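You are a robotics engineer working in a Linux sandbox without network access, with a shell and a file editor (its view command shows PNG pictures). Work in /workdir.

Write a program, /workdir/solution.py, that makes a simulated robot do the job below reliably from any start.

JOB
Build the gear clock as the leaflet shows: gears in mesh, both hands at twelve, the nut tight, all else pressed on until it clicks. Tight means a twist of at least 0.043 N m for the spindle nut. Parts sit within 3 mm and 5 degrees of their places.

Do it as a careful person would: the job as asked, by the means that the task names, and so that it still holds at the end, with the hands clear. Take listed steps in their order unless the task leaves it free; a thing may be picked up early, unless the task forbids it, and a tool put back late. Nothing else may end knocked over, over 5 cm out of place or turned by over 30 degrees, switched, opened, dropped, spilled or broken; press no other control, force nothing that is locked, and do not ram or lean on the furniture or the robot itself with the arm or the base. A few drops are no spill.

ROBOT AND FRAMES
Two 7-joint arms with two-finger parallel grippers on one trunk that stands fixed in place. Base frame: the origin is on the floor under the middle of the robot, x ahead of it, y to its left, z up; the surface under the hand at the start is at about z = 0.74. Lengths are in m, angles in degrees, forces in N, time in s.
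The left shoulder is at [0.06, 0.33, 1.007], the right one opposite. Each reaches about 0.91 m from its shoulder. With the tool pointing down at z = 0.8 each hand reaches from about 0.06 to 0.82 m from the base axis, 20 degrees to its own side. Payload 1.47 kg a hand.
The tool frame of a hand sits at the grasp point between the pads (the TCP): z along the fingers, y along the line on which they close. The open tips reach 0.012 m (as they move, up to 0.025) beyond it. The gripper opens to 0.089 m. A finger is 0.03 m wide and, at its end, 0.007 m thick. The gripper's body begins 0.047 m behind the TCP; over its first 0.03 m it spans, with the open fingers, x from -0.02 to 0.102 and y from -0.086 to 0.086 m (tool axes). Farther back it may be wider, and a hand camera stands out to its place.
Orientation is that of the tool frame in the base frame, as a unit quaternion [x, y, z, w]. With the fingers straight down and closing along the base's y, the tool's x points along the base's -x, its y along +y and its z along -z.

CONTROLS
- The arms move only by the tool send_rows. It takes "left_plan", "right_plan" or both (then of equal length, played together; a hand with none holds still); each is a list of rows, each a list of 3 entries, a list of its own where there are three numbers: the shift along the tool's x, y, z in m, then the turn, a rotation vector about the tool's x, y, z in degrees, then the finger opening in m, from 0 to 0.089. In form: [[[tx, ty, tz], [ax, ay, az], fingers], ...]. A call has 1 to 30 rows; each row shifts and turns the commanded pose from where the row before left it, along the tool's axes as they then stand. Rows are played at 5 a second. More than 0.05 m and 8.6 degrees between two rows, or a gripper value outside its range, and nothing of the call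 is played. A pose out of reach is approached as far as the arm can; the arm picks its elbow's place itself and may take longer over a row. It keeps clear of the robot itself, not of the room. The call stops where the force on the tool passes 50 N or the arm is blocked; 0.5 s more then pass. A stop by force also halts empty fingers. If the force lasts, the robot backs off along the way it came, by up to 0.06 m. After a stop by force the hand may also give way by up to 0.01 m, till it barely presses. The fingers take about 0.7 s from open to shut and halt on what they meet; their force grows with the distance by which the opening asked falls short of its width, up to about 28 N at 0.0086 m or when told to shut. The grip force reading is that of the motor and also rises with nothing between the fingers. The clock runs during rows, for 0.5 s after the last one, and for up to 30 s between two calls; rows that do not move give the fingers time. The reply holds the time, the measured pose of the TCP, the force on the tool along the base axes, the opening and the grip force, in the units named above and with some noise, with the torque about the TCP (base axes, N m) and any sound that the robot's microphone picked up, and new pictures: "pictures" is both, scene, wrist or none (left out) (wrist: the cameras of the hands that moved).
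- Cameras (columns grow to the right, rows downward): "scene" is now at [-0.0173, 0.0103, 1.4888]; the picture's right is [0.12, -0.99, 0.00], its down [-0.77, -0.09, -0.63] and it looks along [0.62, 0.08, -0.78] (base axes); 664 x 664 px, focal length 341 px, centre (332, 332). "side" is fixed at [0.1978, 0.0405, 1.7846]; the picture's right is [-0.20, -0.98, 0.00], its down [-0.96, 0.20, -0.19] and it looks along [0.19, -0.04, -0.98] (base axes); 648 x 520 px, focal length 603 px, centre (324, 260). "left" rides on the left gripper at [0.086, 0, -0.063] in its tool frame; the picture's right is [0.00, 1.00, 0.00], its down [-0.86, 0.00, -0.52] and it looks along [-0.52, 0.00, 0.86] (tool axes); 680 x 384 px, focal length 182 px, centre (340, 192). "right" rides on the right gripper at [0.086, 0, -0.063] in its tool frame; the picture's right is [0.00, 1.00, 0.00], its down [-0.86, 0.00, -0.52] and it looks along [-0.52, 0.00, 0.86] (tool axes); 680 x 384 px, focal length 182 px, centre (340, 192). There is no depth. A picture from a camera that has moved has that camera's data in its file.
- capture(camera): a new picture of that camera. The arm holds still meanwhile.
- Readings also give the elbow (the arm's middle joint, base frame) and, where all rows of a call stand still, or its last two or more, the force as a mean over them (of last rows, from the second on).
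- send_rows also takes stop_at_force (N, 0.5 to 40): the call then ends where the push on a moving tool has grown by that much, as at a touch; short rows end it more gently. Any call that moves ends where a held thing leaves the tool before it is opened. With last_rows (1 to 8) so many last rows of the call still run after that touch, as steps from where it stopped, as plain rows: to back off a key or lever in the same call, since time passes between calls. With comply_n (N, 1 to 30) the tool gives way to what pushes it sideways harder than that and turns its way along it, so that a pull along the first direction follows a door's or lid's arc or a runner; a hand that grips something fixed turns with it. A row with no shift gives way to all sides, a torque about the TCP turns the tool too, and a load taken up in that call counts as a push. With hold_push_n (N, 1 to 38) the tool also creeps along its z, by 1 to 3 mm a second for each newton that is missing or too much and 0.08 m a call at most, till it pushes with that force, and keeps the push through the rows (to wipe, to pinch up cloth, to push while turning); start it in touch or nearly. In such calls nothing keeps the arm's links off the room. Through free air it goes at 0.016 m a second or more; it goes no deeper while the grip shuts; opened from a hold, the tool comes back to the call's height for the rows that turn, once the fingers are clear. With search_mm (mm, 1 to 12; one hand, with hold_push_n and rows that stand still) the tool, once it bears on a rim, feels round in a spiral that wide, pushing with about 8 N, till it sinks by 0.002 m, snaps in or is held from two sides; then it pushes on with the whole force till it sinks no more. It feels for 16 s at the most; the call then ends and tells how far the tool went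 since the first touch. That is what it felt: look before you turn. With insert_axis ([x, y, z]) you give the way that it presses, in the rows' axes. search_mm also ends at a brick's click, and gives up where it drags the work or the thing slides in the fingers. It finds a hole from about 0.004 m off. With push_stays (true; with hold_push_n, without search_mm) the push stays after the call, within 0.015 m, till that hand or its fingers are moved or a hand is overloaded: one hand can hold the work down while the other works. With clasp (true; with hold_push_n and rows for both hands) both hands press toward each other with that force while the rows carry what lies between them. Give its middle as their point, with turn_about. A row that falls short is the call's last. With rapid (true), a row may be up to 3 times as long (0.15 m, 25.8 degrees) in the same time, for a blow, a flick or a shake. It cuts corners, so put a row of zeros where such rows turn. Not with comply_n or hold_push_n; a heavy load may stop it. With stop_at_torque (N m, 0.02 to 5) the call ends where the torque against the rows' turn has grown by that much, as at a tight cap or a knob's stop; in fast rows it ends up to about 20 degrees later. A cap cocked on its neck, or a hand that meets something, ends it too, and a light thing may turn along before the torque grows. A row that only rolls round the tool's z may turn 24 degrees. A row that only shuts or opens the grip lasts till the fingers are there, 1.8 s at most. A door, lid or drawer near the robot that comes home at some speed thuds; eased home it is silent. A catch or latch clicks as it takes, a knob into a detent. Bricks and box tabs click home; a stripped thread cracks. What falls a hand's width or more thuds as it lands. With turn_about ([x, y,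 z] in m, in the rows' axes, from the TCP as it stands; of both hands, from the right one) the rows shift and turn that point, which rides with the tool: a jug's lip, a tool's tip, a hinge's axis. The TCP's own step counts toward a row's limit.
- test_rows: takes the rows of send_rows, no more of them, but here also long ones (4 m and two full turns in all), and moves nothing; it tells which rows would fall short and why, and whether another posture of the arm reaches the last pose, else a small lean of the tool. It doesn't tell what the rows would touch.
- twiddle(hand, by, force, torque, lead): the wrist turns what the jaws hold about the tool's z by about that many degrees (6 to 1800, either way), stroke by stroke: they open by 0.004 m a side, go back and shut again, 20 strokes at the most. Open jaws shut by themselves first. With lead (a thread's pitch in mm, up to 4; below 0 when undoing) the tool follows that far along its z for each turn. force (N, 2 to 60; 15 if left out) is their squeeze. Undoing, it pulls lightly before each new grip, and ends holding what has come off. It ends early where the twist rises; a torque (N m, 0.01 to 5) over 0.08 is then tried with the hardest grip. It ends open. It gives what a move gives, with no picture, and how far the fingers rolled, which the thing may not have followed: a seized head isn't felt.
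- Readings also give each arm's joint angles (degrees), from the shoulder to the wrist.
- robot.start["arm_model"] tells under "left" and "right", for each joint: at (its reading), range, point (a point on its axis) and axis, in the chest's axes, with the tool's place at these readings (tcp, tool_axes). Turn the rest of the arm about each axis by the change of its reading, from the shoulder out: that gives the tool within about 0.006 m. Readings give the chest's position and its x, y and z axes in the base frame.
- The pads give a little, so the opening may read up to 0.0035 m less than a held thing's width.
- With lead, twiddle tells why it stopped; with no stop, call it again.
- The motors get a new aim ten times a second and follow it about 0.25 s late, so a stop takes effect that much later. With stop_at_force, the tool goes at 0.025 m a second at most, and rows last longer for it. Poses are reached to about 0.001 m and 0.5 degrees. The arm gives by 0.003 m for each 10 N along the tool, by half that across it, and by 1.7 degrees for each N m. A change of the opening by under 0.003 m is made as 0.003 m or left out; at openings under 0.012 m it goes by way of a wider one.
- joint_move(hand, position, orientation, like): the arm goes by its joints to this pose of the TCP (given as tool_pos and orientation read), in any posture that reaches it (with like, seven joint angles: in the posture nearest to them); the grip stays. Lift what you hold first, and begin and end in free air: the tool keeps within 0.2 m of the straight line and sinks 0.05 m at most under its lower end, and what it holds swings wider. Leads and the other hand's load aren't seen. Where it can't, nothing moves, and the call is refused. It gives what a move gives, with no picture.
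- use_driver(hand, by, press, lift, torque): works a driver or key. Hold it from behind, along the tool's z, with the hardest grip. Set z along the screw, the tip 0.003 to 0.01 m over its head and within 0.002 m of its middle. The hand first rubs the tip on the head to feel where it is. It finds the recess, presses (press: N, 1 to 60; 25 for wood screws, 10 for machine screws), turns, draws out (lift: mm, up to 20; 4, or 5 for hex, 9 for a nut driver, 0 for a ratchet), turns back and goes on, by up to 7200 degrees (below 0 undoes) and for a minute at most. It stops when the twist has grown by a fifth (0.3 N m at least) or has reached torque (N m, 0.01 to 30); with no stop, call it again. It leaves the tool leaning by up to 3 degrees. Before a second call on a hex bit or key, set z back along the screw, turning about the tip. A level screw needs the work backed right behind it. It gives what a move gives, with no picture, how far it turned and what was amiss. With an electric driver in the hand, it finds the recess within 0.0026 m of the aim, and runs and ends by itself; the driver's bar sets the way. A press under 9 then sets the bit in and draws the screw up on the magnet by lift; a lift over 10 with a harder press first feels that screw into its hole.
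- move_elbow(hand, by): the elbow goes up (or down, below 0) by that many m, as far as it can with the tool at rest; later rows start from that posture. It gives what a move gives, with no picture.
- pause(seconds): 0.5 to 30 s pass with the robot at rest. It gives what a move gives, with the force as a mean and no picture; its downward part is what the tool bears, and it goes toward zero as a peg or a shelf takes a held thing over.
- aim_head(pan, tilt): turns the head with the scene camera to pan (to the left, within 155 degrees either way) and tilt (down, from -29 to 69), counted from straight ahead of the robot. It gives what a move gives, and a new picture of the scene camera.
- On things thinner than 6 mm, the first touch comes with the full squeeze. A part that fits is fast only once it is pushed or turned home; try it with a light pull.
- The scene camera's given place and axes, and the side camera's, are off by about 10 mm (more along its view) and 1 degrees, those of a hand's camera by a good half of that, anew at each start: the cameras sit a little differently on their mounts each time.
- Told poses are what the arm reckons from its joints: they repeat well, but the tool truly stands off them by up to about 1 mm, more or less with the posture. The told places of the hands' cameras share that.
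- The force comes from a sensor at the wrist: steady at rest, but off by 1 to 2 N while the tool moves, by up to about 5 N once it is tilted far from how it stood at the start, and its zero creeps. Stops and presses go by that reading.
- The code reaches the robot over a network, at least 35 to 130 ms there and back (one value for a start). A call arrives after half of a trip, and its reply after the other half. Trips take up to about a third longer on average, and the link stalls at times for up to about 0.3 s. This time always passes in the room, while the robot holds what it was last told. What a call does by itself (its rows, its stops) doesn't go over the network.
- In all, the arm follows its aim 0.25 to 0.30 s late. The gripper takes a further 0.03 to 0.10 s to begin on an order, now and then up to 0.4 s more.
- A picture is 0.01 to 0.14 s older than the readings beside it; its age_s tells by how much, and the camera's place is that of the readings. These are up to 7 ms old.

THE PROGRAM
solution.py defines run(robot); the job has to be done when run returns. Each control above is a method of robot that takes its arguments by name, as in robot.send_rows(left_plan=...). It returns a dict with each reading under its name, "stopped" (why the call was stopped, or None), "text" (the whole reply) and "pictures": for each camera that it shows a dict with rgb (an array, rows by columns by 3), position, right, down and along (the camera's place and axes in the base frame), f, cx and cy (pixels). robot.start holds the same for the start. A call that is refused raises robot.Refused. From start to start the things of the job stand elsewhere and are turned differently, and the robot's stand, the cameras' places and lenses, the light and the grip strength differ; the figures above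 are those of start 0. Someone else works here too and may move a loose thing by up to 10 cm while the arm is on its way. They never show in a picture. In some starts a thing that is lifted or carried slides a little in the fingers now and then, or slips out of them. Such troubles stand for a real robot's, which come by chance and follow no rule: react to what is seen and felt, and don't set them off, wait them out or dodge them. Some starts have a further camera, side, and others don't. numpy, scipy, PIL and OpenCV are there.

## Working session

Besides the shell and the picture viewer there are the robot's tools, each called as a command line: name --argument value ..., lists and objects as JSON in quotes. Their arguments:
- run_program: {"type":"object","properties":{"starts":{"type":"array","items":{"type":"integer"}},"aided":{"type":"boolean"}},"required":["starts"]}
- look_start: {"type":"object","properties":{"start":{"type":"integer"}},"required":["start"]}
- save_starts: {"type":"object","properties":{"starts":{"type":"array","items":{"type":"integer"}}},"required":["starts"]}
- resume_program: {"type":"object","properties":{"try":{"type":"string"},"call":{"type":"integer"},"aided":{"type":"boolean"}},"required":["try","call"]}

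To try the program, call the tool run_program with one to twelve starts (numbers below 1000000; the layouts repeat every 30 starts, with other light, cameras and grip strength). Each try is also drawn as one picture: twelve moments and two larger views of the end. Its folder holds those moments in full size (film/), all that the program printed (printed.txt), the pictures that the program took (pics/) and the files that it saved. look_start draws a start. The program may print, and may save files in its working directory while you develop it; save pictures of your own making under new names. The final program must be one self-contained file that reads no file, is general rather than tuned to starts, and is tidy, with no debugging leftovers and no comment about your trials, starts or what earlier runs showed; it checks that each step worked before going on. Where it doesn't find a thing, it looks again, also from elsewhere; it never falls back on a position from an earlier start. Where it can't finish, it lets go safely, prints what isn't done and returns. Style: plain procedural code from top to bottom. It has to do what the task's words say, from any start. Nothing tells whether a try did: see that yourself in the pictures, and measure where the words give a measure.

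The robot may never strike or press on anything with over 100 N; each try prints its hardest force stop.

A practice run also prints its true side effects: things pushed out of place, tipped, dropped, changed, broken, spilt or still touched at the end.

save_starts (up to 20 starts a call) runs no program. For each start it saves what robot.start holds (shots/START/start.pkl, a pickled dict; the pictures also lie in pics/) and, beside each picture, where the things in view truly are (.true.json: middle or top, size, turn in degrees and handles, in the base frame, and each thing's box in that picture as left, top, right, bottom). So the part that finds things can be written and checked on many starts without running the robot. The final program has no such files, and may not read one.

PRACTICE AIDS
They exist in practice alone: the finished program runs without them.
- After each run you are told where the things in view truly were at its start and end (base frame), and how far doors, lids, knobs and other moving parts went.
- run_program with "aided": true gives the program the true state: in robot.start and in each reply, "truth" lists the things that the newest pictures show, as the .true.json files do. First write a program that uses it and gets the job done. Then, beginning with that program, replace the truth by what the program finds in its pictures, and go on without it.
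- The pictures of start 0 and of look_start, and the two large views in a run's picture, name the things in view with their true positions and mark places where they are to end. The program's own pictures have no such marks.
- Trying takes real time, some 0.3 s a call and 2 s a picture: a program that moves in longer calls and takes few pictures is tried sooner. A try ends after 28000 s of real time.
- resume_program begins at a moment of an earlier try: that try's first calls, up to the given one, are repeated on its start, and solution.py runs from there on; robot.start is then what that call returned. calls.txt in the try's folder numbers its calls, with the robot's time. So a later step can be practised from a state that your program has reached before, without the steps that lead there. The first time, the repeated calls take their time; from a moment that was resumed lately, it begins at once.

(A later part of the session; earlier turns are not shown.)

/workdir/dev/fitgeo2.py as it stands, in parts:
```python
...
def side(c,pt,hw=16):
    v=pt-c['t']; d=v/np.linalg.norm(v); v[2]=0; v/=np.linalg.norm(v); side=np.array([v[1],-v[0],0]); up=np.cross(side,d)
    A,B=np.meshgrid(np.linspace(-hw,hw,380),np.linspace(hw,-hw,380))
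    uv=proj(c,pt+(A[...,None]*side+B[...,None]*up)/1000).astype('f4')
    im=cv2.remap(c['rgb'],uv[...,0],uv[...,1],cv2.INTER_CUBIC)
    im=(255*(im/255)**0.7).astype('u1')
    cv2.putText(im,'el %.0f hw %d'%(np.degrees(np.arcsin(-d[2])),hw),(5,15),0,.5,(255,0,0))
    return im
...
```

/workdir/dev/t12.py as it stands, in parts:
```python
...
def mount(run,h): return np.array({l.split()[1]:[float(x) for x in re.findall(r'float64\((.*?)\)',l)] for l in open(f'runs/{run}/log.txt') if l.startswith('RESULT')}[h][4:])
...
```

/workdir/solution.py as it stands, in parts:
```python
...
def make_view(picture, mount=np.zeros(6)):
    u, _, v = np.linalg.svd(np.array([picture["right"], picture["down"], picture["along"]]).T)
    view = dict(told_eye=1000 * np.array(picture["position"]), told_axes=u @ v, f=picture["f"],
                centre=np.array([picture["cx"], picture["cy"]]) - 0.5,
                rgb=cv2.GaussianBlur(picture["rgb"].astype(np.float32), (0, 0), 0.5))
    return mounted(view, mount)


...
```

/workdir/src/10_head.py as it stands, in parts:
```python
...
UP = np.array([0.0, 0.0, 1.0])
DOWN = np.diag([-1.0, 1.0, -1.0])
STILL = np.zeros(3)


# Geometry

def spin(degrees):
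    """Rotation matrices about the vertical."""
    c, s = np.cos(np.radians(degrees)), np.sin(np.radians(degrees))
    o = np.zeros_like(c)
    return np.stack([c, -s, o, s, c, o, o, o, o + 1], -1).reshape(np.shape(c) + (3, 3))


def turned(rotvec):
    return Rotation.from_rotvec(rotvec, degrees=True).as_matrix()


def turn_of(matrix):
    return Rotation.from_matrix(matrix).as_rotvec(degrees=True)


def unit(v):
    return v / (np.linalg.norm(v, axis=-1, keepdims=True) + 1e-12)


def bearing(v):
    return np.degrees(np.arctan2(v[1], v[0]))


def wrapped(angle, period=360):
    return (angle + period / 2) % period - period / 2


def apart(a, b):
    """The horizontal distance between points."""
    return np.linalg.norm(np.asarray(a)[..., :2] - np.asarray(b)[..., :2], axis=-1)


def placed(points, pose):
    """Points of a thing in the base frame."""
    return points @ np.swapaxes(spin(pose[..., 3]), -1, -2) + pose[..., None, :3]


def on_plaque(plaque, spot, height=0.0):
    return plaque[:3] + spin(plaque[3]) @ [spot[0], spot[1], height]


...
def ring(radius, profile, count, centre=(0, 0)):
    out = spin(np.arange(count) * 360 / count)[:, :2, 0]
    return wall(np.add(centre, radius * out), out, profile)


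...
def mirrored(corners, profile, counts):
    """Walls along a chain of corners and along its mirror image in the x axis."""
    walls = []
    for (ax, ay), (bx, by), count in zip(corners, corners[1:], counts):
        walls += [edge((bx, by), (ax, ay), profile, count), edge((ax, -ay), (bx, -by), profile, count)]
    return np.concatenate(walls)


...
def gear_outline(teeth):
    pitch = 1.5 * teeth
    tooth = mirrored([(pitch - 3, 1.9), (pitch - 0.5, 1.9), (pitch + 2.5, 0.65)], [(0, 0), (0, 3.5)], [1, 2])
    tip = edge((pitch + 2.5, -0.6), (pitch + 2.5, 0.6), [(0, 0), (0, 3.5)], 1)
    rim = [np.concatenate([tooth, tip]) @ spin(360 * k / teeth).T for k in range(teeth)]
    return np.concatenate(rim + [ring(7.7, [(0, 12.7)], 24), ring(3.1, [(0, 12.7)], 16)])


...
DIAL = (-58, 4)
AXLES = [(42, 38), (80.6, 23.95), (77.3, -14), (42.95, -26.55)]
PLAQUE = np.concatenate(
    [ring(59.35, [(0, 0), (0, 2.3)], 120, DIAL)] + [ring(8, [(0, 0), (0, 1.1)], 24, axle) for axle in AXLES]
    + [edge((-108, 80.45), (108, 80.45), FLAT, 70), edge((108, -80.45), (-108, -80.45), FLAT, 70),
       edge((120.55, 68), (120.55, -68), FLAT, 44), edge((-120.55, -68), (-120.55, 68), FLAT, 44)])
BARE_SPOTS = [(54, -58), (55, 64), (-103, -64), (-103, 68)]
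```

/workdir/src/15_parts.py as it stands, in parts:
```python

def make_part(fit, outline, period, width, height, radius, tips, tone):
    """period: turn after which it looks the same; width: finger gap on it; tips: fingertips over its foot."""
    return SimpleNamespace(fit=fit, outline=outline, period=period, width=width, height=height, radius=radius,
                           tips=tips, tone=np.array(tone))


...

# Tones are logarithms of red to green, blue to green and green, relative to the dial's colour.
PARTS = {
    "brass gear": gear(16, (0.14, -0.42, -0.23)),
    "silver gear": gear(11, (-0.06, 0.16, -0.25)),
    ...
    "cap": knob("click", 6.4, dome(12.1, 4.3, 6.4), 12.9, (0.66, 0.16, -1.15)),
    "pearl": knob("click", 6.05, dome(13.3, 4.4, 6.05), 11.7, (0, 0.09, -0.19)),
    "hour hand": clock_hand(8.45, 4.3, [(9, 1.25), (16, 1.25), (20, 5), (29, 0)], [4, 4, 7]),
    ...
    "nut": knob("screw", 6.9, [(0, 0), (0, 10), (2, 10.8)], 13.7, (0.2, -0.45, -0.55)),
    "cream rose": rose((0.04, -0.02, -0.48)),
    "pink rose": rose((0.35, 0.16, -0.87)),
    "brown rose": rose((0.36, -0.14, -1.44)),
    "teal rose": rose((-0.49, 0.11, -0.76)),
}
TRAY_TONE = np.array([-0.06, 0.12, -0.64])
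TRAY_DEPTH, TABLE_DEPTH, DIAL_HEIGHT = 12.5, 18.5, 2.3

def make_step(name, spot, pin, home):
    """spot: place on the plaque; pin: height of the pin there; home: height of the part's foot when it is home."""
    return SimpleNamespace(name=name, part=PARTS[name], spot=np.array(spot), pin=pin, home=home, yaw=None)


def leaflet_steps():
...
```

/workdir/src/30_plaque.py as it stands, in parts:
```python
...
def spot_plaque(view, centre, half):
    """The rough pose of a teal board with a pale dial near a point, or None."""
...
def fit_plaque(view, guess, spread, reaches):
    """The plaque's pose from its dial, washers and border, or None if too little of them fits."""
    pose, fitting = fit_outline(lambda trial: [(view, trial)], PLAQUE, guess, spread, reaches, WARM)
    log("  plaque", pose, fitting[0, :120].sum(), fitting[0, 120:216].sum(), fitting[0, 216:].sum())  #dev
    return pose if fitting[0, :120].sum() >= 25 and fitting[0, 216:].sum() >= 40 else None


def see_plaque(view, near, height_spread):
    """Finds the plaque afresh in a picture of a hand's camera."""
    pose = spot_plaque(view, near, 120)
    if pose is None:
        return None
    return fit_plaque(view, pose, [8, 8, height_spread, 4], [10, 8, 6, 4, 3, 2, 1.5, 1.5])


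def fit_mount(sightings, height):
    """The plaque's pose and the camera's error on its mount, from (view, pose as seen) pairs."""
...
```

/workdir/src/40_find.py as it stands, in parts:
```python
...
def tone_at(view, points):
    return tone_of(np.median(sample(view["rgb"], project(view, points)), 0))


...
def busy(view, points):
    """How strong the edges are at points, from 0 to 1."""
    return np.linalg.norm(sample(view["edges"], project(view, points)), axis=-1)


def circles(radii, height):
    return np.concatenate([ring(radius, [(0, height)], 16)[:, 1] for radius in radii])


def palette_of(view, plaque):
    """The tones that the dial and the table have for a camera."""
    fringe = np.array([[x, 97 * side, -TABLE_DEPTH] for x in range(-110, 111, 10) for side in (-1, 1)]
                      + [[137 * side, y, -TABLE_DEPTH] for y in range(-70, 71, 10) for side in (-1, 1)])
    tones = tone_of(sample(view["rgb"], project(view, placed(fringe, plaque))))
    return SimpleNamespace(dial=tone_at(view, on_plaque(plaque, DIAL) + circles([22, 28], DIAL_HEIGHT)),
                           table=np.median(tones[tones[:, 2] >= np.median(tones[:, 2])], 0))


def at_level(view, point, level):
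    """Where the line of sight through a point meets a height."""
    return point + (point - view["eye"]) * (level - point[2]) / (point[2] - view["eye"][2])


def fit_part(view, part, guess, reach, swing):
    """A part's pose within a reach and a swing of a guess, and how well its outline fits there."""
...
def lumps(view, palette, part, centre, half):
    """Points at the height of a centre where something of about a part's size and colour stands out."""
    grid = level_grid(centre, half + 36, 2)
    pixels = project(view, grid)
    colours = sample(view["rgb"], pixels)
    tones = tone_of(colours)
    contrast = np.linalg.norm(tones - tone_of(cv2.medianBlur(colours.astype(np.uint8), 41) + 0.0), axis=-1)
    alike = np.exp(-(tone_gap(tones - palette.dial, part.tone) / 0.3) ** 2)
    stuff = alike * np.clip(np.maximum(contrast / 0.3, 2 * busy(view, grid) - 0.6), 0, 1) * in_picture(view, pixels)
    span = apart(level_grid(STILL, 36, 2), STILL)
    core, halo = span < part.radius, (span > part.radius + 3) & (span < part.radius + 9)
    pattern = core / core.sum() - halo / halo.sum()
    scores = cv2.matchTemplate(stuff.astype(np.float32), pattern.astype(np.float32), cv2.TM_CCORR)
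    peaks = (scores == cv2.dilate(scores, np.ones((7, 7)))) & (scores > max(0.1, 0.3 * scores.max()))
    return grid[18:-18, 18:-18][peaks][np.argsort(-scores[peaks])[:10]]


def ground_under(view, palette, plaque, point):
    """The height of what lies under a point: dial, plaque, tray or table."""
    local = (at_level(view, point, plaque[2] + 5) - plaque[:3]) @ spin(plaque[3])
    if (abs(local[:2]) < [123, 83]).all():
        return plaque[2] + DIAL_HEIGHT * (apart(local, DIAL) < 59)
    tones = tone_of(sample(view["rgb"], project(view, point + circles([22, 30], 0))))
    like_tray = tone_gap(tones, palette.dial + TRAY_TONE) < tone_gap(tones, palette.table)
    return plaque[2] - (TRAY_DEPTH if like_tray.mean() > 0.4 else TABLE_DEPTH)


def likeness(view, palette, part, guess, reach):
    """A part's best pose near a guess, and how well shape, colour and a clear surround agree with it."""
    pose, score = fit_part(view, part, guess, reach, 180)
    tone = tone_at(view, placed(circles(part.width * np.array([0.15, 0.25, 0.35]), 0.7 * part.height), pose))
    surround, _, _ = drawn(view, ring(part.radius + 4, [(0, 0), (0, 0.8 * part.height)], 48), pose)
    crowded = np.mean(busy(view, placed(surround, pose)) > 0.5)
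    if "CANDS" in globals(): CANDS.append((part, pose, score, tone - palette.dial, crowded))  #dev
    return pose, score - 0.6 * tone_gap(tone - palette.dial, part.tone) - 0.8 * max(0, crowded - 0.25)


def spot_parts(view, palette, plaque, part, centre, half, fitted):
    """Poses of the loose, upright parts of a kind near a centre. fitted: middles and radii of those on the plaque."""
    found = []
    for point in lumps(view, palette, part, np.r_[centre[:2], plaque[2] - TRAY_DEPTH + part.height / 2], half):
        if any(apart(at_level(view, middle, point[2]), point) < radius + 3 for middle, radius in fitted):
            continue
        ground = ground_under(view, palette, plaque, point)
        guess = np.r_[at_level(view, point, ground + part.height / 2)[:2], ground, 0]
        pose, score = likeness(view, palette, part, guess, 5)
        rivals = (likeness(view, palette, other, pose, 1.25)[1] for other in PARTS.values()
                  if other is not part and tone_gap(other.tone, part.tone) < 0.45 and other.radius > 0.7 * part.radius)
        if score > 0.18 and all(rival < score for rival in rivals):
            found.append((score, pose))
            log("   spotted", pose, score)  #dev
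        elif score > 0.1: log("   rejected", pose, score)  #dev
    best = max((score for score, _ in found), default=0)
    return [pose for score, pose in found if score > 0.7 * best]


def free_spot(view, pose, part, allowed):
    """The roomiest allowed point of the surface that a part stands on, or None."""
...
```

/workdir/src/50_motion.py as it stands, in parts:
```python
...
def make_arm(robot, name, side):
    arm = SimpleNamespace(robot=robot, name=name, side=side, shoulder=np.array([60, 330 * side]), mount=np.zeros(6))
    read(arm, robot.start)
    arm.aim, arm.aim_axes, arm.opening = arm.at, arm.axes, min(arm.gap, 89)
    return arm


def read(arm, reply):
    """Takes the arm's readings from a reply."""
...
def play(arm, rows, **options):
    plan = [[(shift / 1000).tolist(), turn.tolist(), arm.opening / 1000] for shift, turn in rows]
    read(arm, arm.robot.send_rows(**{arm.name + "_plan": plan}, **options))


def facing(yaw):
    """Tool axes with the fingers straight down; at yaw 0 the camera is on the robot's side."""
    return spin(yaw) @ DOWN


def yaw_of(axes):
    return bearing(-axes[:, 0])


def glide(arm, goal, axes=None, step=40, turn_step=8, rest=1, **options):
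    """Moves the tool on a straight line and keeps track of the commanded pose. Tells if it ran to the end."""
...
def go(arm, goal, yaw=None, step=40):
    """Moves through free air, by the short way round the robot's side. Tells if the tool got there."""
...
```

```bash
cd /workdir && python3 - <<'EOF'
s=open('src/40_find.py').read()
a=s.index('def palette_of'); b=s.index('def at_level')
s=s[:a]+s[b:]
a=s.index('def ground_under'); b=s.index('def likeness')
s=s[:a]+'''def ground_under(view, plaque, point):
    """The height of what lies under a point of a picture: the dial, the plaque or else a tray."""
    local = (at_level(view, point, plaque[2] + 5) - plaque[:3]) @ spin(plaque[3])
    if (abs(local[:2]) < [123, 83]).all():
        return plaque[2] + DIAL_HEIGHT * (apart(local, DIAL) < 59)
    return plaque[2] - TRAY_DEPTH


'''+s[b:]
s=s.replace('ground_under(view, palette, plaque','ground_under(view, plaque').replace('palette.dial','white').replace('palette','white')
s=s.replace("if score > 0.18 and all","if score > part.least and all").replace("elif score > 0.1:","elif score > 0.6 * part.least:")
s=s.replace('''    best = max((score for score, _ in found), default=0)
    return [pose for score, pose in found if score > 0.7 * best]
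''','''    return [pose for _, pose in sorted(found, key=lambda pair: -pair[0])]
''')
open('src/40_find.py','w').write(s)

s=open('src/15_parts.py').read()
a=s.index('def make_part'); b=s.index('# Tones are')
s=s[:a]+'''def make_part(fit, outline, least, tone, period, width, height, radius, tips, ledge=0.0):
    """least: likeness that it must reach in a picture; period: turn after which it looks the same;
    width: finger gap on it; tips: fingertips over its foot in a grip; ledge: height of what lies under them."""
    return SimpleNamespace(fit=fit, outline=outline, least=least, tone=np.array(tone), period=period, width=width,
                           height=height, radius=radius, tips=tips, ledge=ledge)


def gear(teeth, tone):
    return make_part("mesh", gear_outline(teeth), 0.24, tone, 360 / teeth, 15.7, 13, 1.5 * teeth + 2.5, 6, 4)


def knob(fit, radius, profile, width, tone):
    return make_part(fit, ring(radius, profile, 48), 0.33, tone, 0, width, profile[-1][1], radius, 2.5)


def clock_hand(radius, bore, blade, counts):
    hub = np.concatenate([ring(radius, [(0, 0), (0, 8.8)], 40), ring(bore, [(0, 8.8)], 16)])
    outline = np.concatenate([hub, mirrored(blade, [(0, 0), (0, 1.2)], counts)])
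    return make_part("click", outline, 0.32, (-0.05, 0.2, -1.8), 360, 2 * radius, 9, radius, 2.8)


def rose(tone):
    body = ring(13.1, [(0, 0), (0, 8.5), (-1.2, 11), (-1.2, 13)], 60)
    outline = np.concatenate([body, ring(1.2, [(0, 18.3)], 8), ring(5, [(0, 19.5)], 12)])
    return make_part("click", outline, 0.2, tone, 0, 29, 21, 14.5, 6.5)


'''+s[b:]
s=s.replace('TRAY_TONE = np.array([-0.06, 0.12, -0.64])\n','')
s=s.replace('(0.14, -0.42, -0.23)','(0.15, -0.45, -0.35)').replace('(0, 0.09, -0.19)','(0.03, 0.08, -0.3)').replace('(0.04, -0.02, -0.48)','(0.06, -0.02, -0.58)').replace('(0.35, 0.16, -0.87)','(0.39, 0.15, -0.95)').replace('(-0.49, 0.11, -0.76)','(-0.47, 0.11, -0.88)').replace('(0.36, -0.14, -1.44)','(0.38, -0.14, -1.45)')
open('src/15_parts.py','w').write(s)

s=open('src/30_plaque.py').read()
a=s.index('    log("  plaque"'); b=s.index('def see_plaque')
s=s[:a]+'''    normals = PLAQUE[fitting[0], 0, :2]
    log("  plaque", pose, fitting[0, :120].sum(), fitting[0, 120:216].sum(), fitting[0, 216:].sum(), np.linalg.eigvalsh(normals.T @ normals)[0])  #dev
    return pose if len(normals) >= 100 and np.linalg.eigvalsh(normals.T @ normals)[0] > 25 else None


'''+s[b:]
open('src/30_plaque.py','w').write(s)

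s=open('src/50_motion.py').read()
a=s.index('def go(')
s=s[:a]+'''def go(arm, goal, yaw=None):
    """Moves through free air, by the short way round the robot's side. Tells if the tool got there."""
    axes = arm.aim_axes if yaw is None else facing(yaw)
    if yaw is not None and abs(yaw - yaw_of(arm.aim_axes)) > 170:
        glide(arm, (arm.aim + goal) / 2, facing((yaw + yaw_of(arm.aim_axes)) / 2), rest=0)
    for _ in range(3):
        glide(arm, goal, axes)
        miss = turn_of(axes.T @ arm.axes)
        if np.linalg.norm(arm.at - goal) < 3 and np.linalg.norm(miss) < 2:
            arm.aim, arm.aim_axes = arm.aim + 0.3 * (arm.at - arm.aim), arm.aim_axes @ turned(0.3 * miss)
            return True
        log("   go short", arm.name, goal, arm.at, miss, arm.joints)  #dev
        play(arm, [(STILL, STILL)] * 3)
        arm.aim, arm.aim_axes = arm.at, arm.axes
    return False


def centre_on(arm, goal):
    """Nudges the tool until it is read to stand over a point."""
    for _ in range(4):
        if apart(goal, arm.at) < 0.35:
            break
        glide(arm, arm.aim + 0.8 * np.r_[(goal - arm.at)[:2], 0])


def set_fingers(arm, opening):
    arm.opening = opening
    play(arm, [(STILL, STILL)] * 2)


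def lower(arm, level, force, step=1):
    """Goes straight down to a height, or until the push has grown by a force. Tells if it met something."""
    return not glide(arm, with_height(arm.aim, level), step=step, rest=0, stop_at_force=force)


def look(arm):
    return make_view(arm.robot.capture(camera=arm.name)["pictures"][arm.name], arm.mount)


def within_reach(arm, point, reach):
    """The point, drawn toward the shoulder if it lies farther from it than the reach."""
    way = point[:2] - arm.shoulder
    return np.r_[arm.shoulder + unit(way) * min(np.linalg.norm(way), reach), point[2]]


def yaw_choices(arm, point):
    """The yaws that the wrist allows over a point with the camera not beyond it."""
    return arm.side * np.arange(arm.side * bearing(point[:2] - arm.shoulder) + 20, 121)


def easy_yaw(arm, point):
    """A yaw that keeps the camera on the robot's side and the wrist away from its limit."""
    return arm.side * max(0, arm.side * bearing(point[:2] - arm.shoulder) + 40)


def raise_elbow(arm):
    read(arm, arm.robot.move_elbow(hand=arm.name, by=0.15))
    arm.aim, arm.aim_axes = arm.at, arm.axes
    log("elbow", arm.name, arm.at, arm.joints)  #dev


def unwind(arm, place):
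    """Draws the arm back to a place, in a posture with the elbow up and room to turn the wrist."""
    yaw = easy_yaw(arm, place)
    if arm.joints[6] < 0:
        go(arm, arm.aim, yaw)
        raise_elbow(arm)
        go(arm, place, yaw)
    else:
        go(arm, place, -40 * arm.side)
    log("before", arm.at, arm.joints)  #dev
    read(arm, arm.robot.joint_move(hand=arm.name, position=(place / 1000).tolist(),
                                   orientation=Rotation.from_matrix(facing(yaw)).as_quat().tolist(),
                                   like=[bearing(place[:2] - arm.shoulder) * -arm.side, -40, 0, 148, 0, 70, -135]))
    arm.aim, arm.aim_axes = arm.at, arm.axes
    log("unwound", arm.at, arm.joints)  #dev
'''
s=s.replace("mount=np.zeros(6))\n    read","mount=np.zeros(6),\n                          white=None, held=None, source=None)\n    read")
open('src/50_motion.py','w').write(s)

s=open('src/10_head.py').read()
s=s.replace('''def placed(''','''def with_height(point, height):
    return np.r_[point[:2], height]


def placed(''')
s=s.replace("STILL = np.zeros(3)\n","""STILL = np.zeros(3)
TIP = 25.1  # how far the nearly shut fingertips stand beyond the TCP
TRAVEL = 75  # height of the TCP over the plaque at which a held part clears everything
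REACH = 690  # horizontal distance from its shoulder up to which a hand works well
""")
open('src/10_head.py','w').write(s)
EOF
cat > src/60_ready.py <<'EOF'


# Getting ready

def rise(job, arm):
    if arm.aim[2] < job.plaque[2] + TRAVEL - 3:
        go(arm, with_height(arm.aim, job.plaque[2] + TRAVEL))


def travel(job, arm, point, yaw, height=TRAVEL):
    """Goes over a point by a way that clears everything. Tells if the tool got there."""
    rise(job, arm)
    return go(arm, with_height(point, job.plaque[2] + height), yaw)


def park_place(job, arm):
    return np.array([330, job.plaque[1] + 380 * arm.side, job.plaque[2] + 220])


def park(job, arm):
    place = park_place(job, arm)
    travel(job, arm, place, easy_yaw(arm, place), 220)


def use(job, arm):
    """Gives an arm the room to work."""
    if job.arm not in (None, arm):
        park(job, job.arm)
    job.arm = arm
    return arm


def stretch(arm, *points):
    return max(apart(arm.shoulder, point) for point in points)


def handiest(job, *points):
    return min(job.arms, key=lambda arm: stretch(arm, *points))


def spot_with_head(job, picture):
    pose = spot_plaque(make_view(picture), with_height(np.array([500, 0]), job.plaque[2]), 300)
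    if pose is not None:
        job.plaque = pose
    return pose is not None


def search_with_head(job):
    """Looks for the plaque with the head's camera in several directions."""
    if job.arm is not None:
        park(job, job.arm)
    return any(spot_with_head(job, job.robot.aim_head(pan=pan, tilt=52)["pictures"]["scene"]) for pan in (0, 25, -25))


def track_plaque(job, view):
    """Updates the plaque's pose if a picture shows it about where it was."""
    pose = fit_plaque(view, job.plaque, [3, 3, 1, 1], [6, 4, 3, 2, 1.5, 1.5])
    if pose is not None:
        job.plaque = pose
    return pose is not None


def refind_plaque(job, arm):
    """Looks for a plaque that is no longer where it was."""
    log("REFIND plaque")  #dev
    for turn in (0, 40, 70):
        place = within_reach(arm, job.plaque, 640)
        travel(job, arm, place, easy_yaw(arm, place) + turn * arm.side, 150)
        pose = see_plaque(look(arm), job.plaque[:3], 1)
        if pose is not None:
            job.plaque = pose
            return True
        if turn:
            search_with_head(job)
    return False


def calibrate(job, arm):
    """Learns how the hand's camera sits on its mount, from pictures of the plaque and a touch on it."""
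    arm.opening, arm.mount, sightings = 89, np.zeros(6), []
    for x, y, height, yaw in ((0, 0, 150, 20), (-30, 60, 150, 70), (0, -50, 150, 120),
                              (-20, 50, 75, 120), (10, -40, 75, 70), (30, 40, 75, 20)):
        travel(job, arm, within_reach(arm, job.plaque[:3] + [x, y * arm.side, 0], 650), yaw * arm.side, height)
        view = look(arm)
        pose = see_plaque(view, job.plaque[:3], 8)
        if pose is not None:
            sightings.append((view, pose))
            job.plaque = np.r_[pose[:2], job.plaque[2], pose[3]]
    if len(sightings) < 5:
        return False
    plaque, _, _ = fit_mount(sightings, job.plaque[2])
    spot = min((on_plaque(plaque, spot) for spot in BARE_SPOTS), key=lambda point: stretch(arm, point))
    arm.opening = 0
    travel(job, arm, spot, easy_yaw(arm, spot))
    lower(arm, plaque[2] + TIP + 10, 3, 3)
    touched = lower(arm, plaque[2] + TIP - 10, 3)
    level = arm.at[2] - TIP + 0.7
    log("touch", touched, arm.at, level)  #dev
    rise(job, arm)
    if not touched:
        return False
    job.plaque, arm.mount, agreed = fit_mount(sightings, level)
    arm.white = tone_at(sightings[0][0], on_plaque(job.plaque, DIAL) + circles([22, 28], DIAL_HEIGHT))
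    log("RESULT", arm.name, job.plaque.tolist() + arm.mount.tolist() + arm.white.tolist())  #dev
    return agreed and track_plaque(job, look(arm))


def get_ready(job):
    seen = spot_with_head(job, job.robot.start["pictures"]["scene"])
    for arm in job.arms:
        unwind(arm, park_place(job, arm))
    if not seen and not search_with_head(job):
        return False
    for arm in reversed(job.arms):
        for _ in range(4):
            if calibrate(job, use(job, arm)):
                break
            search_with_head(job)
        else:
            return False
    return True
EOF
cat > src/70_fetch.py <<'EOF'


# Fetching a part

VIEWPOINTS = [(0, 270), (0, -270), (0, 60), (0, -60), (-90, 170), (-90, -170), (70, 220), (70, -220),
              (-70, 380), (-70, -380), (70, 390), (70, -390), (-120, 0)]
FINGERS = np.array([[x, side * y, 0] for x in (-15, -8, 0, 8, 15) for y in (0, 4, 8) for side in (-1, 1)], float)
FINGER_SIDES = np.array([[0, side, 0] for side in (-1, 1) * 15])


def seat_of(job, step, height=0.0):
    return on_plaque(job.plaque, step.spot, height)


def finger_prints(point, yaws, opening):
    """Points under the open fingers, for each of the yaws."""
    return placed(FINGERS + FINGER_SIDES * opening / 2, np.c_[np.tile(point[:3], (len(yaws), 1)), yaws])


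def turn_missing(job, step, yaw):
    """How far a part at this yaw has to turn: a hand to twelve, a gear into mesh with the gear before it."""
    if step.part.period == 360:
        return wrapped(job.plaque[3] + 90 - yaw)
    index = job.steps.index(step)
    if step.part.fit != "mesh" or index == 0:
        return 0 * yaw
    mate = job.steps[index - 1]
    way = bearing(step.spot - mate.spot)
    meshed = way + 180 + ((way - mate.yaw) / mate.part.period + 0.5) * step.part.period
    return wrapped(job.plaque[3] + meshed - yaw, step.part.period)


def loose_parts(job, arm, view, part, half):
    fitted = [(seat_of(job, step, step.home + step.part.height / 2), step.part.radius) for step in job.steps if step.done]
    return spot_parts(view, arm.white, job.plaque, part, arm.at, half, fitted)


def arm_for(job, point, seat):
    """The arm that reaches both a part and its seat, else the one that is nearer to the part."""
    arm = job.arm if stretch(job.arm, point, seat) < REACH - 40 else handiest(job, point, seat)
    return arm if stretch(arm, point, seat) < REACH else handiest(job, point)


def look_closely(job, step, pose):
    """Looks at a part from right over it, following it if it has moved. Returns the picture and the pose, or None."""
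    for _ in range(3):
        arm = use(job, arm_for(job, pose, seat_of(job, step)))
        arm.opening = step.part.width + 12
        place = within_reach(arm, pose, REACH + 15)
        travel(job, arm, place, easy_yaw(arm, place))
        view = look(arm)
        poses = loose_parts(job, arm, view, step.part, 110)
        if not poses:
            return None
        pose = min(poses, key=lambda found: apart(found, place))
        if apart(pose, place) < 20:
            return view, pose
    return None


def find_part(job, step):
    """Searches from one viewpoint after another, beginning where the last part was found."""
    for viewpoint in list(job.viewpoints):
        place = job.plaque[:3] + [*viewpoint, 0]
        arm = use(job, handiest(job, place))
        arm.opening = 89
        log("  survey", viewpoint, arm.name)  #dev
        travel(job, arm, within_reach(arm, place, 660), easy_yaw(arm, place), 140)
        poses = loose_parts(job, arm, look(arm), step.part, 150)
        seat = seat_of(job, step)
        for pose in sorted(poses[:4], key=lambda found: max(REACH, stretch(handiest(job, found, seat), found, seat))):
            sight = look_closely(job, step, pose)
            if sight is not None:
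                job.viewpoints.sort(key=lambda other: other != viewpoint)
                return sight
    return None


def grip_yaw(job, arm, step, view, pose, shunned):
    """A yaw at which the fingers have room beside a part and can give it its turn on the plaque."""
    yaws = yaw_choices(arm, pose)
    cost = busy(view, finger_prints(pose + [0, 0, 3, 0], yaws, arm.opening)).mean(1)
    cost += 0.002 * abs(yaws - easy_yaw(arm, pose))
    for yaw in shunned:
        cost += np.exp(-((yaws - yaw) / 25) ** 2)
    if step.part.period == 360:
        later = yaws + turn_missing(job, step, pose[3])
        cost += 0.02 * abs(later[:, None] - yaw_choices(arm, seat_of(job, step))[4:-4]).min(1)
    return yaws[cost.argmin()]


def in_hand(arm):
    """The pose of the held part."""
    yaw = yaw_of(arm.axes)
    return np.r_[arm.at + spin(yaw) @ arm.held[:3], yaw + arm.held[3]]


def note_hold(arm, pose):
    yaw = yaw_of(arm.axes)
    arm.held = np.r_[spin(-yaw) @ (pose[:3] - arm.at), pose[3] - yaw]


def tool_for(arm, point, yaw):
    """Where the TCP is when the held part's foot is at a point."""
    return point[:3] - spin(yaw) @ arm.held[:3]


def holds(arm, part):
    return abs(arm.gap - part.width) < 3


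def release(job, arm):
    set_fingers(arm, arm.gap + 7)
    arm.held = None
    rise(job, arm)


def grasp(job, arm, part, view, pose, yaw):
    """Feels for the ground beside a part, grips the part and lifts it. Tells if it is held."""
    if not travel(job, arm, pose, yaw):
        return False
    lower(arm, pose[2] + 25 + TIP, 4, 4)
    table = job.plaque[2] - TABLE_DEPTH
    lower(arm, table + part.ledge + TIP - 3, 3, 1.5)
    tips = arm.at[2] - TIP
    log("  felt", tips - pose[2], "yaw", yaw)  #dev
    if tips > pose[2] + part.tips + 1.5:
        rise(job, arm)
        return False
    if tips < table + part.ledge + 2.2:
        middle = at_level(view, pose[:3] + part.height / 2 * UP, table + part.height / 2)
        pose = np.r_[middle[:2], table, pose[3]]
    go(arm, pose[:3] + (part.tips + TIP) * UP)
    set_fingers(arm, 0)
    note_hold(arm, pose)
    log("  grip", arm.gap, arm.held, pose)  #dev
    arm.held[1], arm.source = 0, pose
    if not holds(arm, part):
        release(job, arm)
        return False
    rise(job, arm)
    return True


def put_down(job, arm, spot):
    """Sets the held part down at a free spot."""
    log("PUT DOWN", spot)  #dev
    yaws = yaw_choices(arm, spot)
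    yaw = yaws[abs(yaws - yaw_of(arm.axes)).argmin()]
    goal = tool_for(arm, spot, yaw)
    travel(job, arm, goal, yaw)
    if not lower(arm, goal[2] + 10, 4, 3):
        lower(arm, goal[2] - 10, 3)
    release(job, arm)


def hand_over_spot(job, arm, step, view):
    """Where to leave the held part for the other arm, or None if this arm is to fit it."""
    seat = seat_of(job, step)
    other = handiest(job, seat)
    if other is arm or stretch(arm, seat) < REACH:
        return None
    return free_spot(view, arm.source, step.part,
                     lambda grid: np.maximum(apart(grid, arm.shoulder), apart(grid, other.shoulder)) < REACH - 15)
EOF
cat > src/80_fit.py <<'EOF'


# Fitting a part

def seat_yaw(job, arm, step, cost=0):
    """A yaw over a seat at which the fingers clear the axles and a further cost, given per yaw, is low."""
    seat = seat_of(job, step)
    yaws = yaw_choices(arm, seat)
    axles = np.array([on_plaque(job.plaque, axle) for axle in AXLES if apart(axle, step.spot) > 1])
    room = apart(finger_prints(seat, yaws, step.part.width + 7)[:, :, None], axles).min((1, 2))
    return yaws[np.argmin(cost + 0.02 * abs(yaws - easy_yaw(arm, seat)) + np.clip(15 - room, 0, None))]


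def carry_over_pin(job, arm, step):
    """Carries the held part to just over its pin, turned as it has to sit. Tells if it is still held."""
    yaws = yaw_choices(arm, seat_of(job, step))
    cramped = np.minimum(np.arange(len(yaws)), np.arange(len(yaws))[::-1]) < 4
    yaw = seat_yaw(job, arm, step, abs(turn_missing(job, step, yaws + arm.held[3])) + 6 * cramped)
    goal = tool_for(arm, seat_of(job, step, step.pin + 4), yaw)
    if travel(job, arm, goal, yaw) and holds(arm, step.part):
        lower(arm, goal[2], 4, 3)
        play(arm, [(STILL, STILL)])
    return holds(arm, step.part) and apart(arm.at, goal) < 4


def line_up(job, arm, step):
    """Measures the held part against the plaque in one picture and turns it right.

    Returns the TCP's place with the part on the pin's top, or None if the part is lost or sits badly in the hand.
    """
    for _ in range(4):
        far = apart(in_hand(arm), seat_of(job, step)) > 6 or in_hand(arm)[2] > seat_of(job, step, step.pin + 15)[2]
        if far and not carry_over_pin(job, arm, step):
            return None
        view = look(arm)
        if not track_plaque(job, view):
            if not refind_plaque(job, arm):
                return None
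            continue
        pose, score = fit_part(view, step.part, in_hand(arm), 5, 20)
        log("  held", spin(-yaw_of(arm.axes)) @ (pose - in_hand(arm))[:3], pose[3] - in_hand(arm)[3], "score", score, "off", (pose[:3] - seat_of(job, step))[:2], turn_missing(job, step, pose[3]))  #dev
        if score < 0.25:
            return None
        note_hold(arm, pose)
        if apart(pose, seat_of(job, step)) <= 6:
            yaws = yaw_choices(arm, pose)
            yaw = np.clip(yaw_of(arm.axes) + turn_missing(job, step, pose[3]), yaws.min() - 6, yaws.max() + 6)
            go(arm, tool_for(arm, seat_of(job, step, step.pin + 2), yaw), yaw)
            return tool_for(arm, seat_of(job, step, step.pin), yaw_of(arm.axes))
    return None


def put_on_pin(job, arm, step):
    """Lowers the held part onto its pin, trying beside the aim while it lands on the pin's top. Tells if it went on."""
    for radius in (0.8, 1.3, 1.9):
        top = line_up(job, arm, step)
        if top is None:
            return False
        for shift in [STILL] + [radius * spin(yaw_of(arm.axes) + angle)[:, 0] for angle in (0, 180, 60, 240, 120, 300)]:
            centre_on(arm, top + shift)
            bottom = top[2] - step.pin + step.home - 2
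            lower(arm, bottom, 3.5)
            sunk = top[2] - arm.at[2]
            log("  sunk", sunk, "foot", step.pin - sunk, "xy err", (arm.at - top)[:2], "shift", shift[:2])  #dev
            if not holds(arm, step.part):
                return False
            if sunk > (1.7 if step.part.fit == "screw" else 3):
                if step.part.fit != "screw" and step.pin - sunk > step.home + 2.5:
                    lower(arm, bottom, 7)
                    log("  pushed on: foot", step.pin - top[2] + arm.at[2])  #dev
                release(job, arm)
                return True
            go(arm, arm.aim + 3 * UP)
            if sunk < -1.2:
                arm.held[2] += sunk - 0.7
                break
    return False


def look_at_seat(job, arm, step):
    """A picture from over a seat that also updates the plaque's pose, or None."""
    for _ in range(2):
        travel(job, arm, seat_of(job, step), seat_yaw(job, arm, step), TRAVEL - 10)
        view = look(arm)
        if track_plaque(job, view):
            return view
        if not refind_plaque(job, arm):
            break
    return None


def press(job, arm, step, force):
    """Presses on a part's top with the fingertips, either side of a pin that stands out. Returns its foot's height."""
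    arm.opening = 9 if step.part.period else 0
    top = seat_of(job, step, step.home + step.part.height + TIP)
    over = with_height(top, max(top[2] + 7, job.plaque[2] + step.pin + TIP + 3))
    if apart(arm.at, top) > 3:
        travel(job, arm, top, seat_yaw(job, arm, step))
    if not lower(arm, over[2], 4, 3):
        centre_on(arm, top)
    lower(arm, top[2] - 4 - 0.35 * force, force)
    log("  press", force, "foot", step.home + arm.at[2] - top[2], "gap", arm.gap, arm.clicked)  #dev
    return step.home + arm.at[2] - top[2]


def seen_turn(job, step, view, foot):
    """Notes how a gear or hand on its pin is turned and returns the turn that it lacks, or None if it isn't seen."""
    pose, score = fit_part(view, step.part, np.r_[seat_of(job, step, foot), 0], 1.25, 180)
    step.yaw = pose[3] - job.plaque[3]
    log("  seen", score, (pose[:3] - seat_of(job, step))[:2], "lacks", turn_missing(job, step, pose[3]))  #dev
    return turn_missing(job, step, pose[3]) if score > 0.25 else None


def turn_on_pin(job, arm, step, foot, turn):
    """Grips a part on its pin, turns it and lets it down."""
    log("TURN on pin", turn)  #dev
    yaws = yaw_choices(arm, seat_of(job, step))
    turn = np.clip(turn, -np.ptp(yaws), np.ptp(yaws))
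    yaw = seat_yaw(job, arm, step, abs((yaws + turn)[:, None] - yaws).min(1))
    goal = seat_of(job, step, foot + step.part.tips + TIP)
    arm.opening = step.part.width + 8
    travel(job, arm, goal, yaw)
    lower(arm, goal[2], 4, 2)
    centre_on(arm, goal)
    set_fingers(arm, 0)
    glide(arm, arm.aim, facing(yaw + turn), turn_step=4)
    lower(arm, arm.aim[2] - foot + step.home - 2, 3.5)
    release(job, arm)


def settle(job, arm, step):
    """Checks by touch and sight that a part sits on its pin as it should, and turns it there if not."""
    for wiggle in (0, 4, -4, 8, -8, 0):
        view = look_at_seat(job, arm, step)
        if view is None:
            return False
        foot = press(job, arm, step, 5)
        if foot < step.home - 3.5:
            return False
        if not step.part.period:
            return True
        turn = seen_turn(job, step, view, foot + 1)
        if turn is None:
            continue
        if foot < step.home + 1.3 if step.part.fit == "mesh" else abs(turn) < 2:
            return True
        turn_on_pin(job, arm, step, foot + 1, turn + wiggle * (step.part.fit == "mesh"))
    return False


def click_on(job, arm, step):
    """Presses a part harder and harder until it clicks."""
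    for force in (20, 28, 36):
        press(job, arm, step, force)
        if arm.clicked:
            return True
    return False


def twist_home(arm, last_yaw, zero):
    """Turns the held nut on in small steps while its twist rises. Tells if it is tight."""
    for count in range(12):
        if yaw_of(arm.aim_axes) < last_yaw:
            break
        glide(arm, arm.aim, facing(yaw_of(arm.aim_axes) - 2.5), rest=2)
        log("   twist", arm.twist - zero, arm.gap)  #dev
        if arm.twist - zero > 0.065:
            return True
        if count > 4 and arm.twist - zero < 0.015:
            break
    return False


def tighten(job, arm, step):
    """Screws the nut down stroke by stroke. Tells if it is down and tight."""
    resists = False
    for stroke in range(45):
        arm.opening = step.part.width + 9
        if stroke % 8 == 0 and look_at_seat(job, arm, step) is None:
            return False
        grip = seat_of(job, step, step.home + 3.5 + TIP)
        yaws = yaw_choices(arm, grip)
        if stroke % 8 == 0:
            travel(job, arm, grip, yaws.max())
            lower(arm, grip[2], 4, 2)
        glide(arm, grip, facing(yaws.max()), turn_step=8.5, rest=2)
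        centre_on(arm, grip)
        zero = arm.twist
        set_fingers(arm, 0)
        log("  stroke", stroke, "gap", arm.gap, "zero", zero, arm.twist, (arm.at - grip))  #dev
        if not holds(arm, step.part):
            release(job, arm)
            return False
        if resists and twist_home(arm, yaws.min(), zero):
            release(job, arm)
            return press(job, arm, step, 4) < step.home + 1.5
        resists = not glide(arm, arm.aim, facing(yaws.min()), turn_step=7, stop_at_torque=0.04)
        if resists: log("   resists", arm.twist - zero, yaw_of(arm.axes), arm.stopped)  #dev
        set_fingers(arm, step.part.width + 9)
    return False


def at_twelve(job, arm, step):
    for _ in range(3):
        view = look_at_seat(job, arm, step)
        turn = None if view is None else seen_turn(job, step, view, step.home)
        if turn is not None:
            return abs(turn) < 4.5
    return False


def fasten(job, arm, step):
    if step.part.fit == "screw":
        return tighten(job, arm, step)
    if step.part.fit == "click":
        return click_on(job, arm, step) and (not step.part.period or at_twelve(job, arm, step))
    return True


def do_step(job, step):
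    """Fetches a part and fits it, beginning anew when it is missed or lost."""
    shunned = []
    for _ in range(8):
        sight = find_part(job, step)
        if sight is None:
            return False
        arm, (view, pose) = job.arm, sight
        yaw = grip_yaw(job, arm, step, view, pose, shunned)
        if not grasp(job, arm, step.part, view, pose, yaw):
            log("GRASP failed")  #dev
            shunned = shunned[-1:] + [yaw]
            continue
        spot = hand_over_spot(job, arm, step, view)
        if spot is None and put_on_pin(job, arm, step):
            if settle(job, arm, step):
                return fasten(job, arm, step)
            log("SETTLE failed")  #dev
        elif holds(arm, step.part):
            put_down(job, arm, arm.source if spot is None else spot)
        else:
            log("LOST", arm.gap)  #dev
            release(job, arm)
    return False


def run(robot):
    job = SimpleNamespace(robot=robot, arms=[make_arm(robot, "left", 1), make_arm(robot, "right", -1)], arm=None,
                          plaque=np.array([500.0, 0, 759, 0]), steps=leaflet_steps(), viewpoints=list(VIEWPOINTS))
    try:
        if get_ready(job):
            for step in job.steps:
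                log("=====", step.name, "call", CALLS[0])  #dev
                step.done = do_step(job, step)
                if not step.done:
                    break
    except robot.Refused as refusal:
        print("The robot refused a move:", refusal)
    if job.arm is not None:
        if job.arm.held is not None:
            put_down(job, job.arm, job.arm.source)
        park(job, job.arm)
    missing = [step.name for step in job.steps if not step.done]
    print("Not done: " + ", ".join(missing) if missing else "The clock is built.")
EOF
sed -i 's/home=home, yaw=None)/home=home, yaw=None,\n                           done=False)/' src/15_parts.py
cat > dev/log.py <<'EOF'


np.set_printoptions(suppress=True, linewidth=220, precision=2)
CALLS=[0]
def log(*a):
    with open('log.txt', 'a') as f: print(*[round(float(x), 2) if isinstance(x, (float, np.floating)) else x for x in a], file=f)
class Counted:
    def __init__(s,r): s.r=r; s.start=r.start; s.Refused=r.Refused
    def __getattr__(s,n):
        def f(**k):
            CALLS[0]+=1
            r=getattr(s.r,n)(**k)
            if n=='capture': log('  [pic',CALLS[0],k['camera']+']')
            return r
        return f
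EOF
cat > build.py <<'EOF'
import sys,glob
fs=sorted(glob.glob('/workdir/src/*.py'))
final='final' in sys.argv
t=''
for f in fs:
    t+=open(f).read()
    if f.endswith('10_head.py') and not final: t+=open('/workdir/dev/log.py').read()
if final: t=''.join(l for l in t.splitlines(True) if not l.rstrip().endswith('#dev'))
else:
    t+='\n\n_run=run\ndef run(robot):\n    import traceback\n    try: _run(Counted(robot))\n    except Exception: log(traceback.format_exc()); raise\n'
    for a in sys.argv[1:]: t+=open(a).read()
open('/workdir/solution.py','w').write(t); compile(t,'s','exec'); print(len(t.splitlines()),'lines')
EOF
python3 build.py; python3 -m pyflakes solution.py 2>&1 | head
```

```text
1169 lines
python3.13: No module named pyflakes
```

run_program --starts '[0]'

```text
start 0: the program ran to its end; ended at 362 s after 243 calls; force stops 0; side effects: none; picture: runs/012_start0/film.png
truly, at the start (base frame, m): clock plaque middle [0.419, 0.086, 0.764], turned 174.0 degrees; brass gear middle [0.368, 0.277, 0.752], turned 22.0 degrees; silver gear middle [0.366, 0.357, 0.752], turned -13.0 degrees; copper gear middle [0.448, 0.359, 0.752], turned 8.0 degrees; black gear middle [0.45, 0.277, 0.752], turned -20.0 degrees; red axle cap middle [0.35, 0.427, 0.752], turned -90.0 degrees; red axle cap middle [0.396, 0.427, 0.752], turned -90.0 degrees; red axle cap middle [0.442, 0.427, 0.752], turned -90.0 degrees; red axle cap middle [0.488, 0.427, 0.752], turned -90.0 degrees; hour pearl middle [0.366, -0.136, 0.753], turned -97.0 degrees; hour pearl middle [0.36, -0.188, 0.753], turned -97.0 degrees; hour pearl middle [0.354, -0.239, 0.753], turned -97.0 degrees; hour pearl middle [0.348, -0.291, 0.753], turned -97.0 degrees; cream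 rose stud middle [0.413, -0.196, 0.756], turned -97.0 degrees; pink rose stud middle [0.4, -0.311, 0.756], turned -97.0 degrees; brown rose stud middle [0.42, -0.138, 0.756], turned -97.0 degrees
truly, at the end (base frame, m): clock plaque middle [0.35, 0.031, 0.764], turned 172.0 degrees; brass gear middle [0.303, -0.001, 0.766], turned -21.0 degrees; silver gear middle [0.267, 0.018, 0.766], turned -53.0 degrees; copper gear middle [0.275, 0.055, 0.766], turned -13.0 degrees; black gear middle [0.311, 0.063, 0.766], turned -79.0 degrees; red axle cap middle [0.303, -0.001, 0.78], turned -150.0 degrees; red axle cap middle [0.396, 0.427, 0.752], turned -90.0 degrees; red axle cap middle [0.442, 0.427, 0.752], turned -90.0 degrees; red axle cap middle [0.488, 0.427, 0.752], turned -90.0 degrees; hour pearl middle [0.366, -0.136, 0.753], turned -97.0 degrees; hour pearl middle [0.36, -0.188, 0.753], turned -97.0 degrees; hour pearl middle [0.354, -0.239, 0.753], turned -97.0 degrees; hour pearl middle [0.348, -0.291, 0.753], turned -97.0 degrees; cream rose stud middle [0.413, -0.196, 0.756], turned -97.0 degrees; pink rose stud middle [0.4, -0.311, 0.756], turned -97.0 degrees; brown rose stud middle [0.42, -0.138, 0.756], turned -97.0 degrees
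Not done: cap, cap, cap, cap, pearl, pearl, pearl, pearl, hour hand, minute hand, nut, cream rose, pink rose, brown rose, teal rose
```

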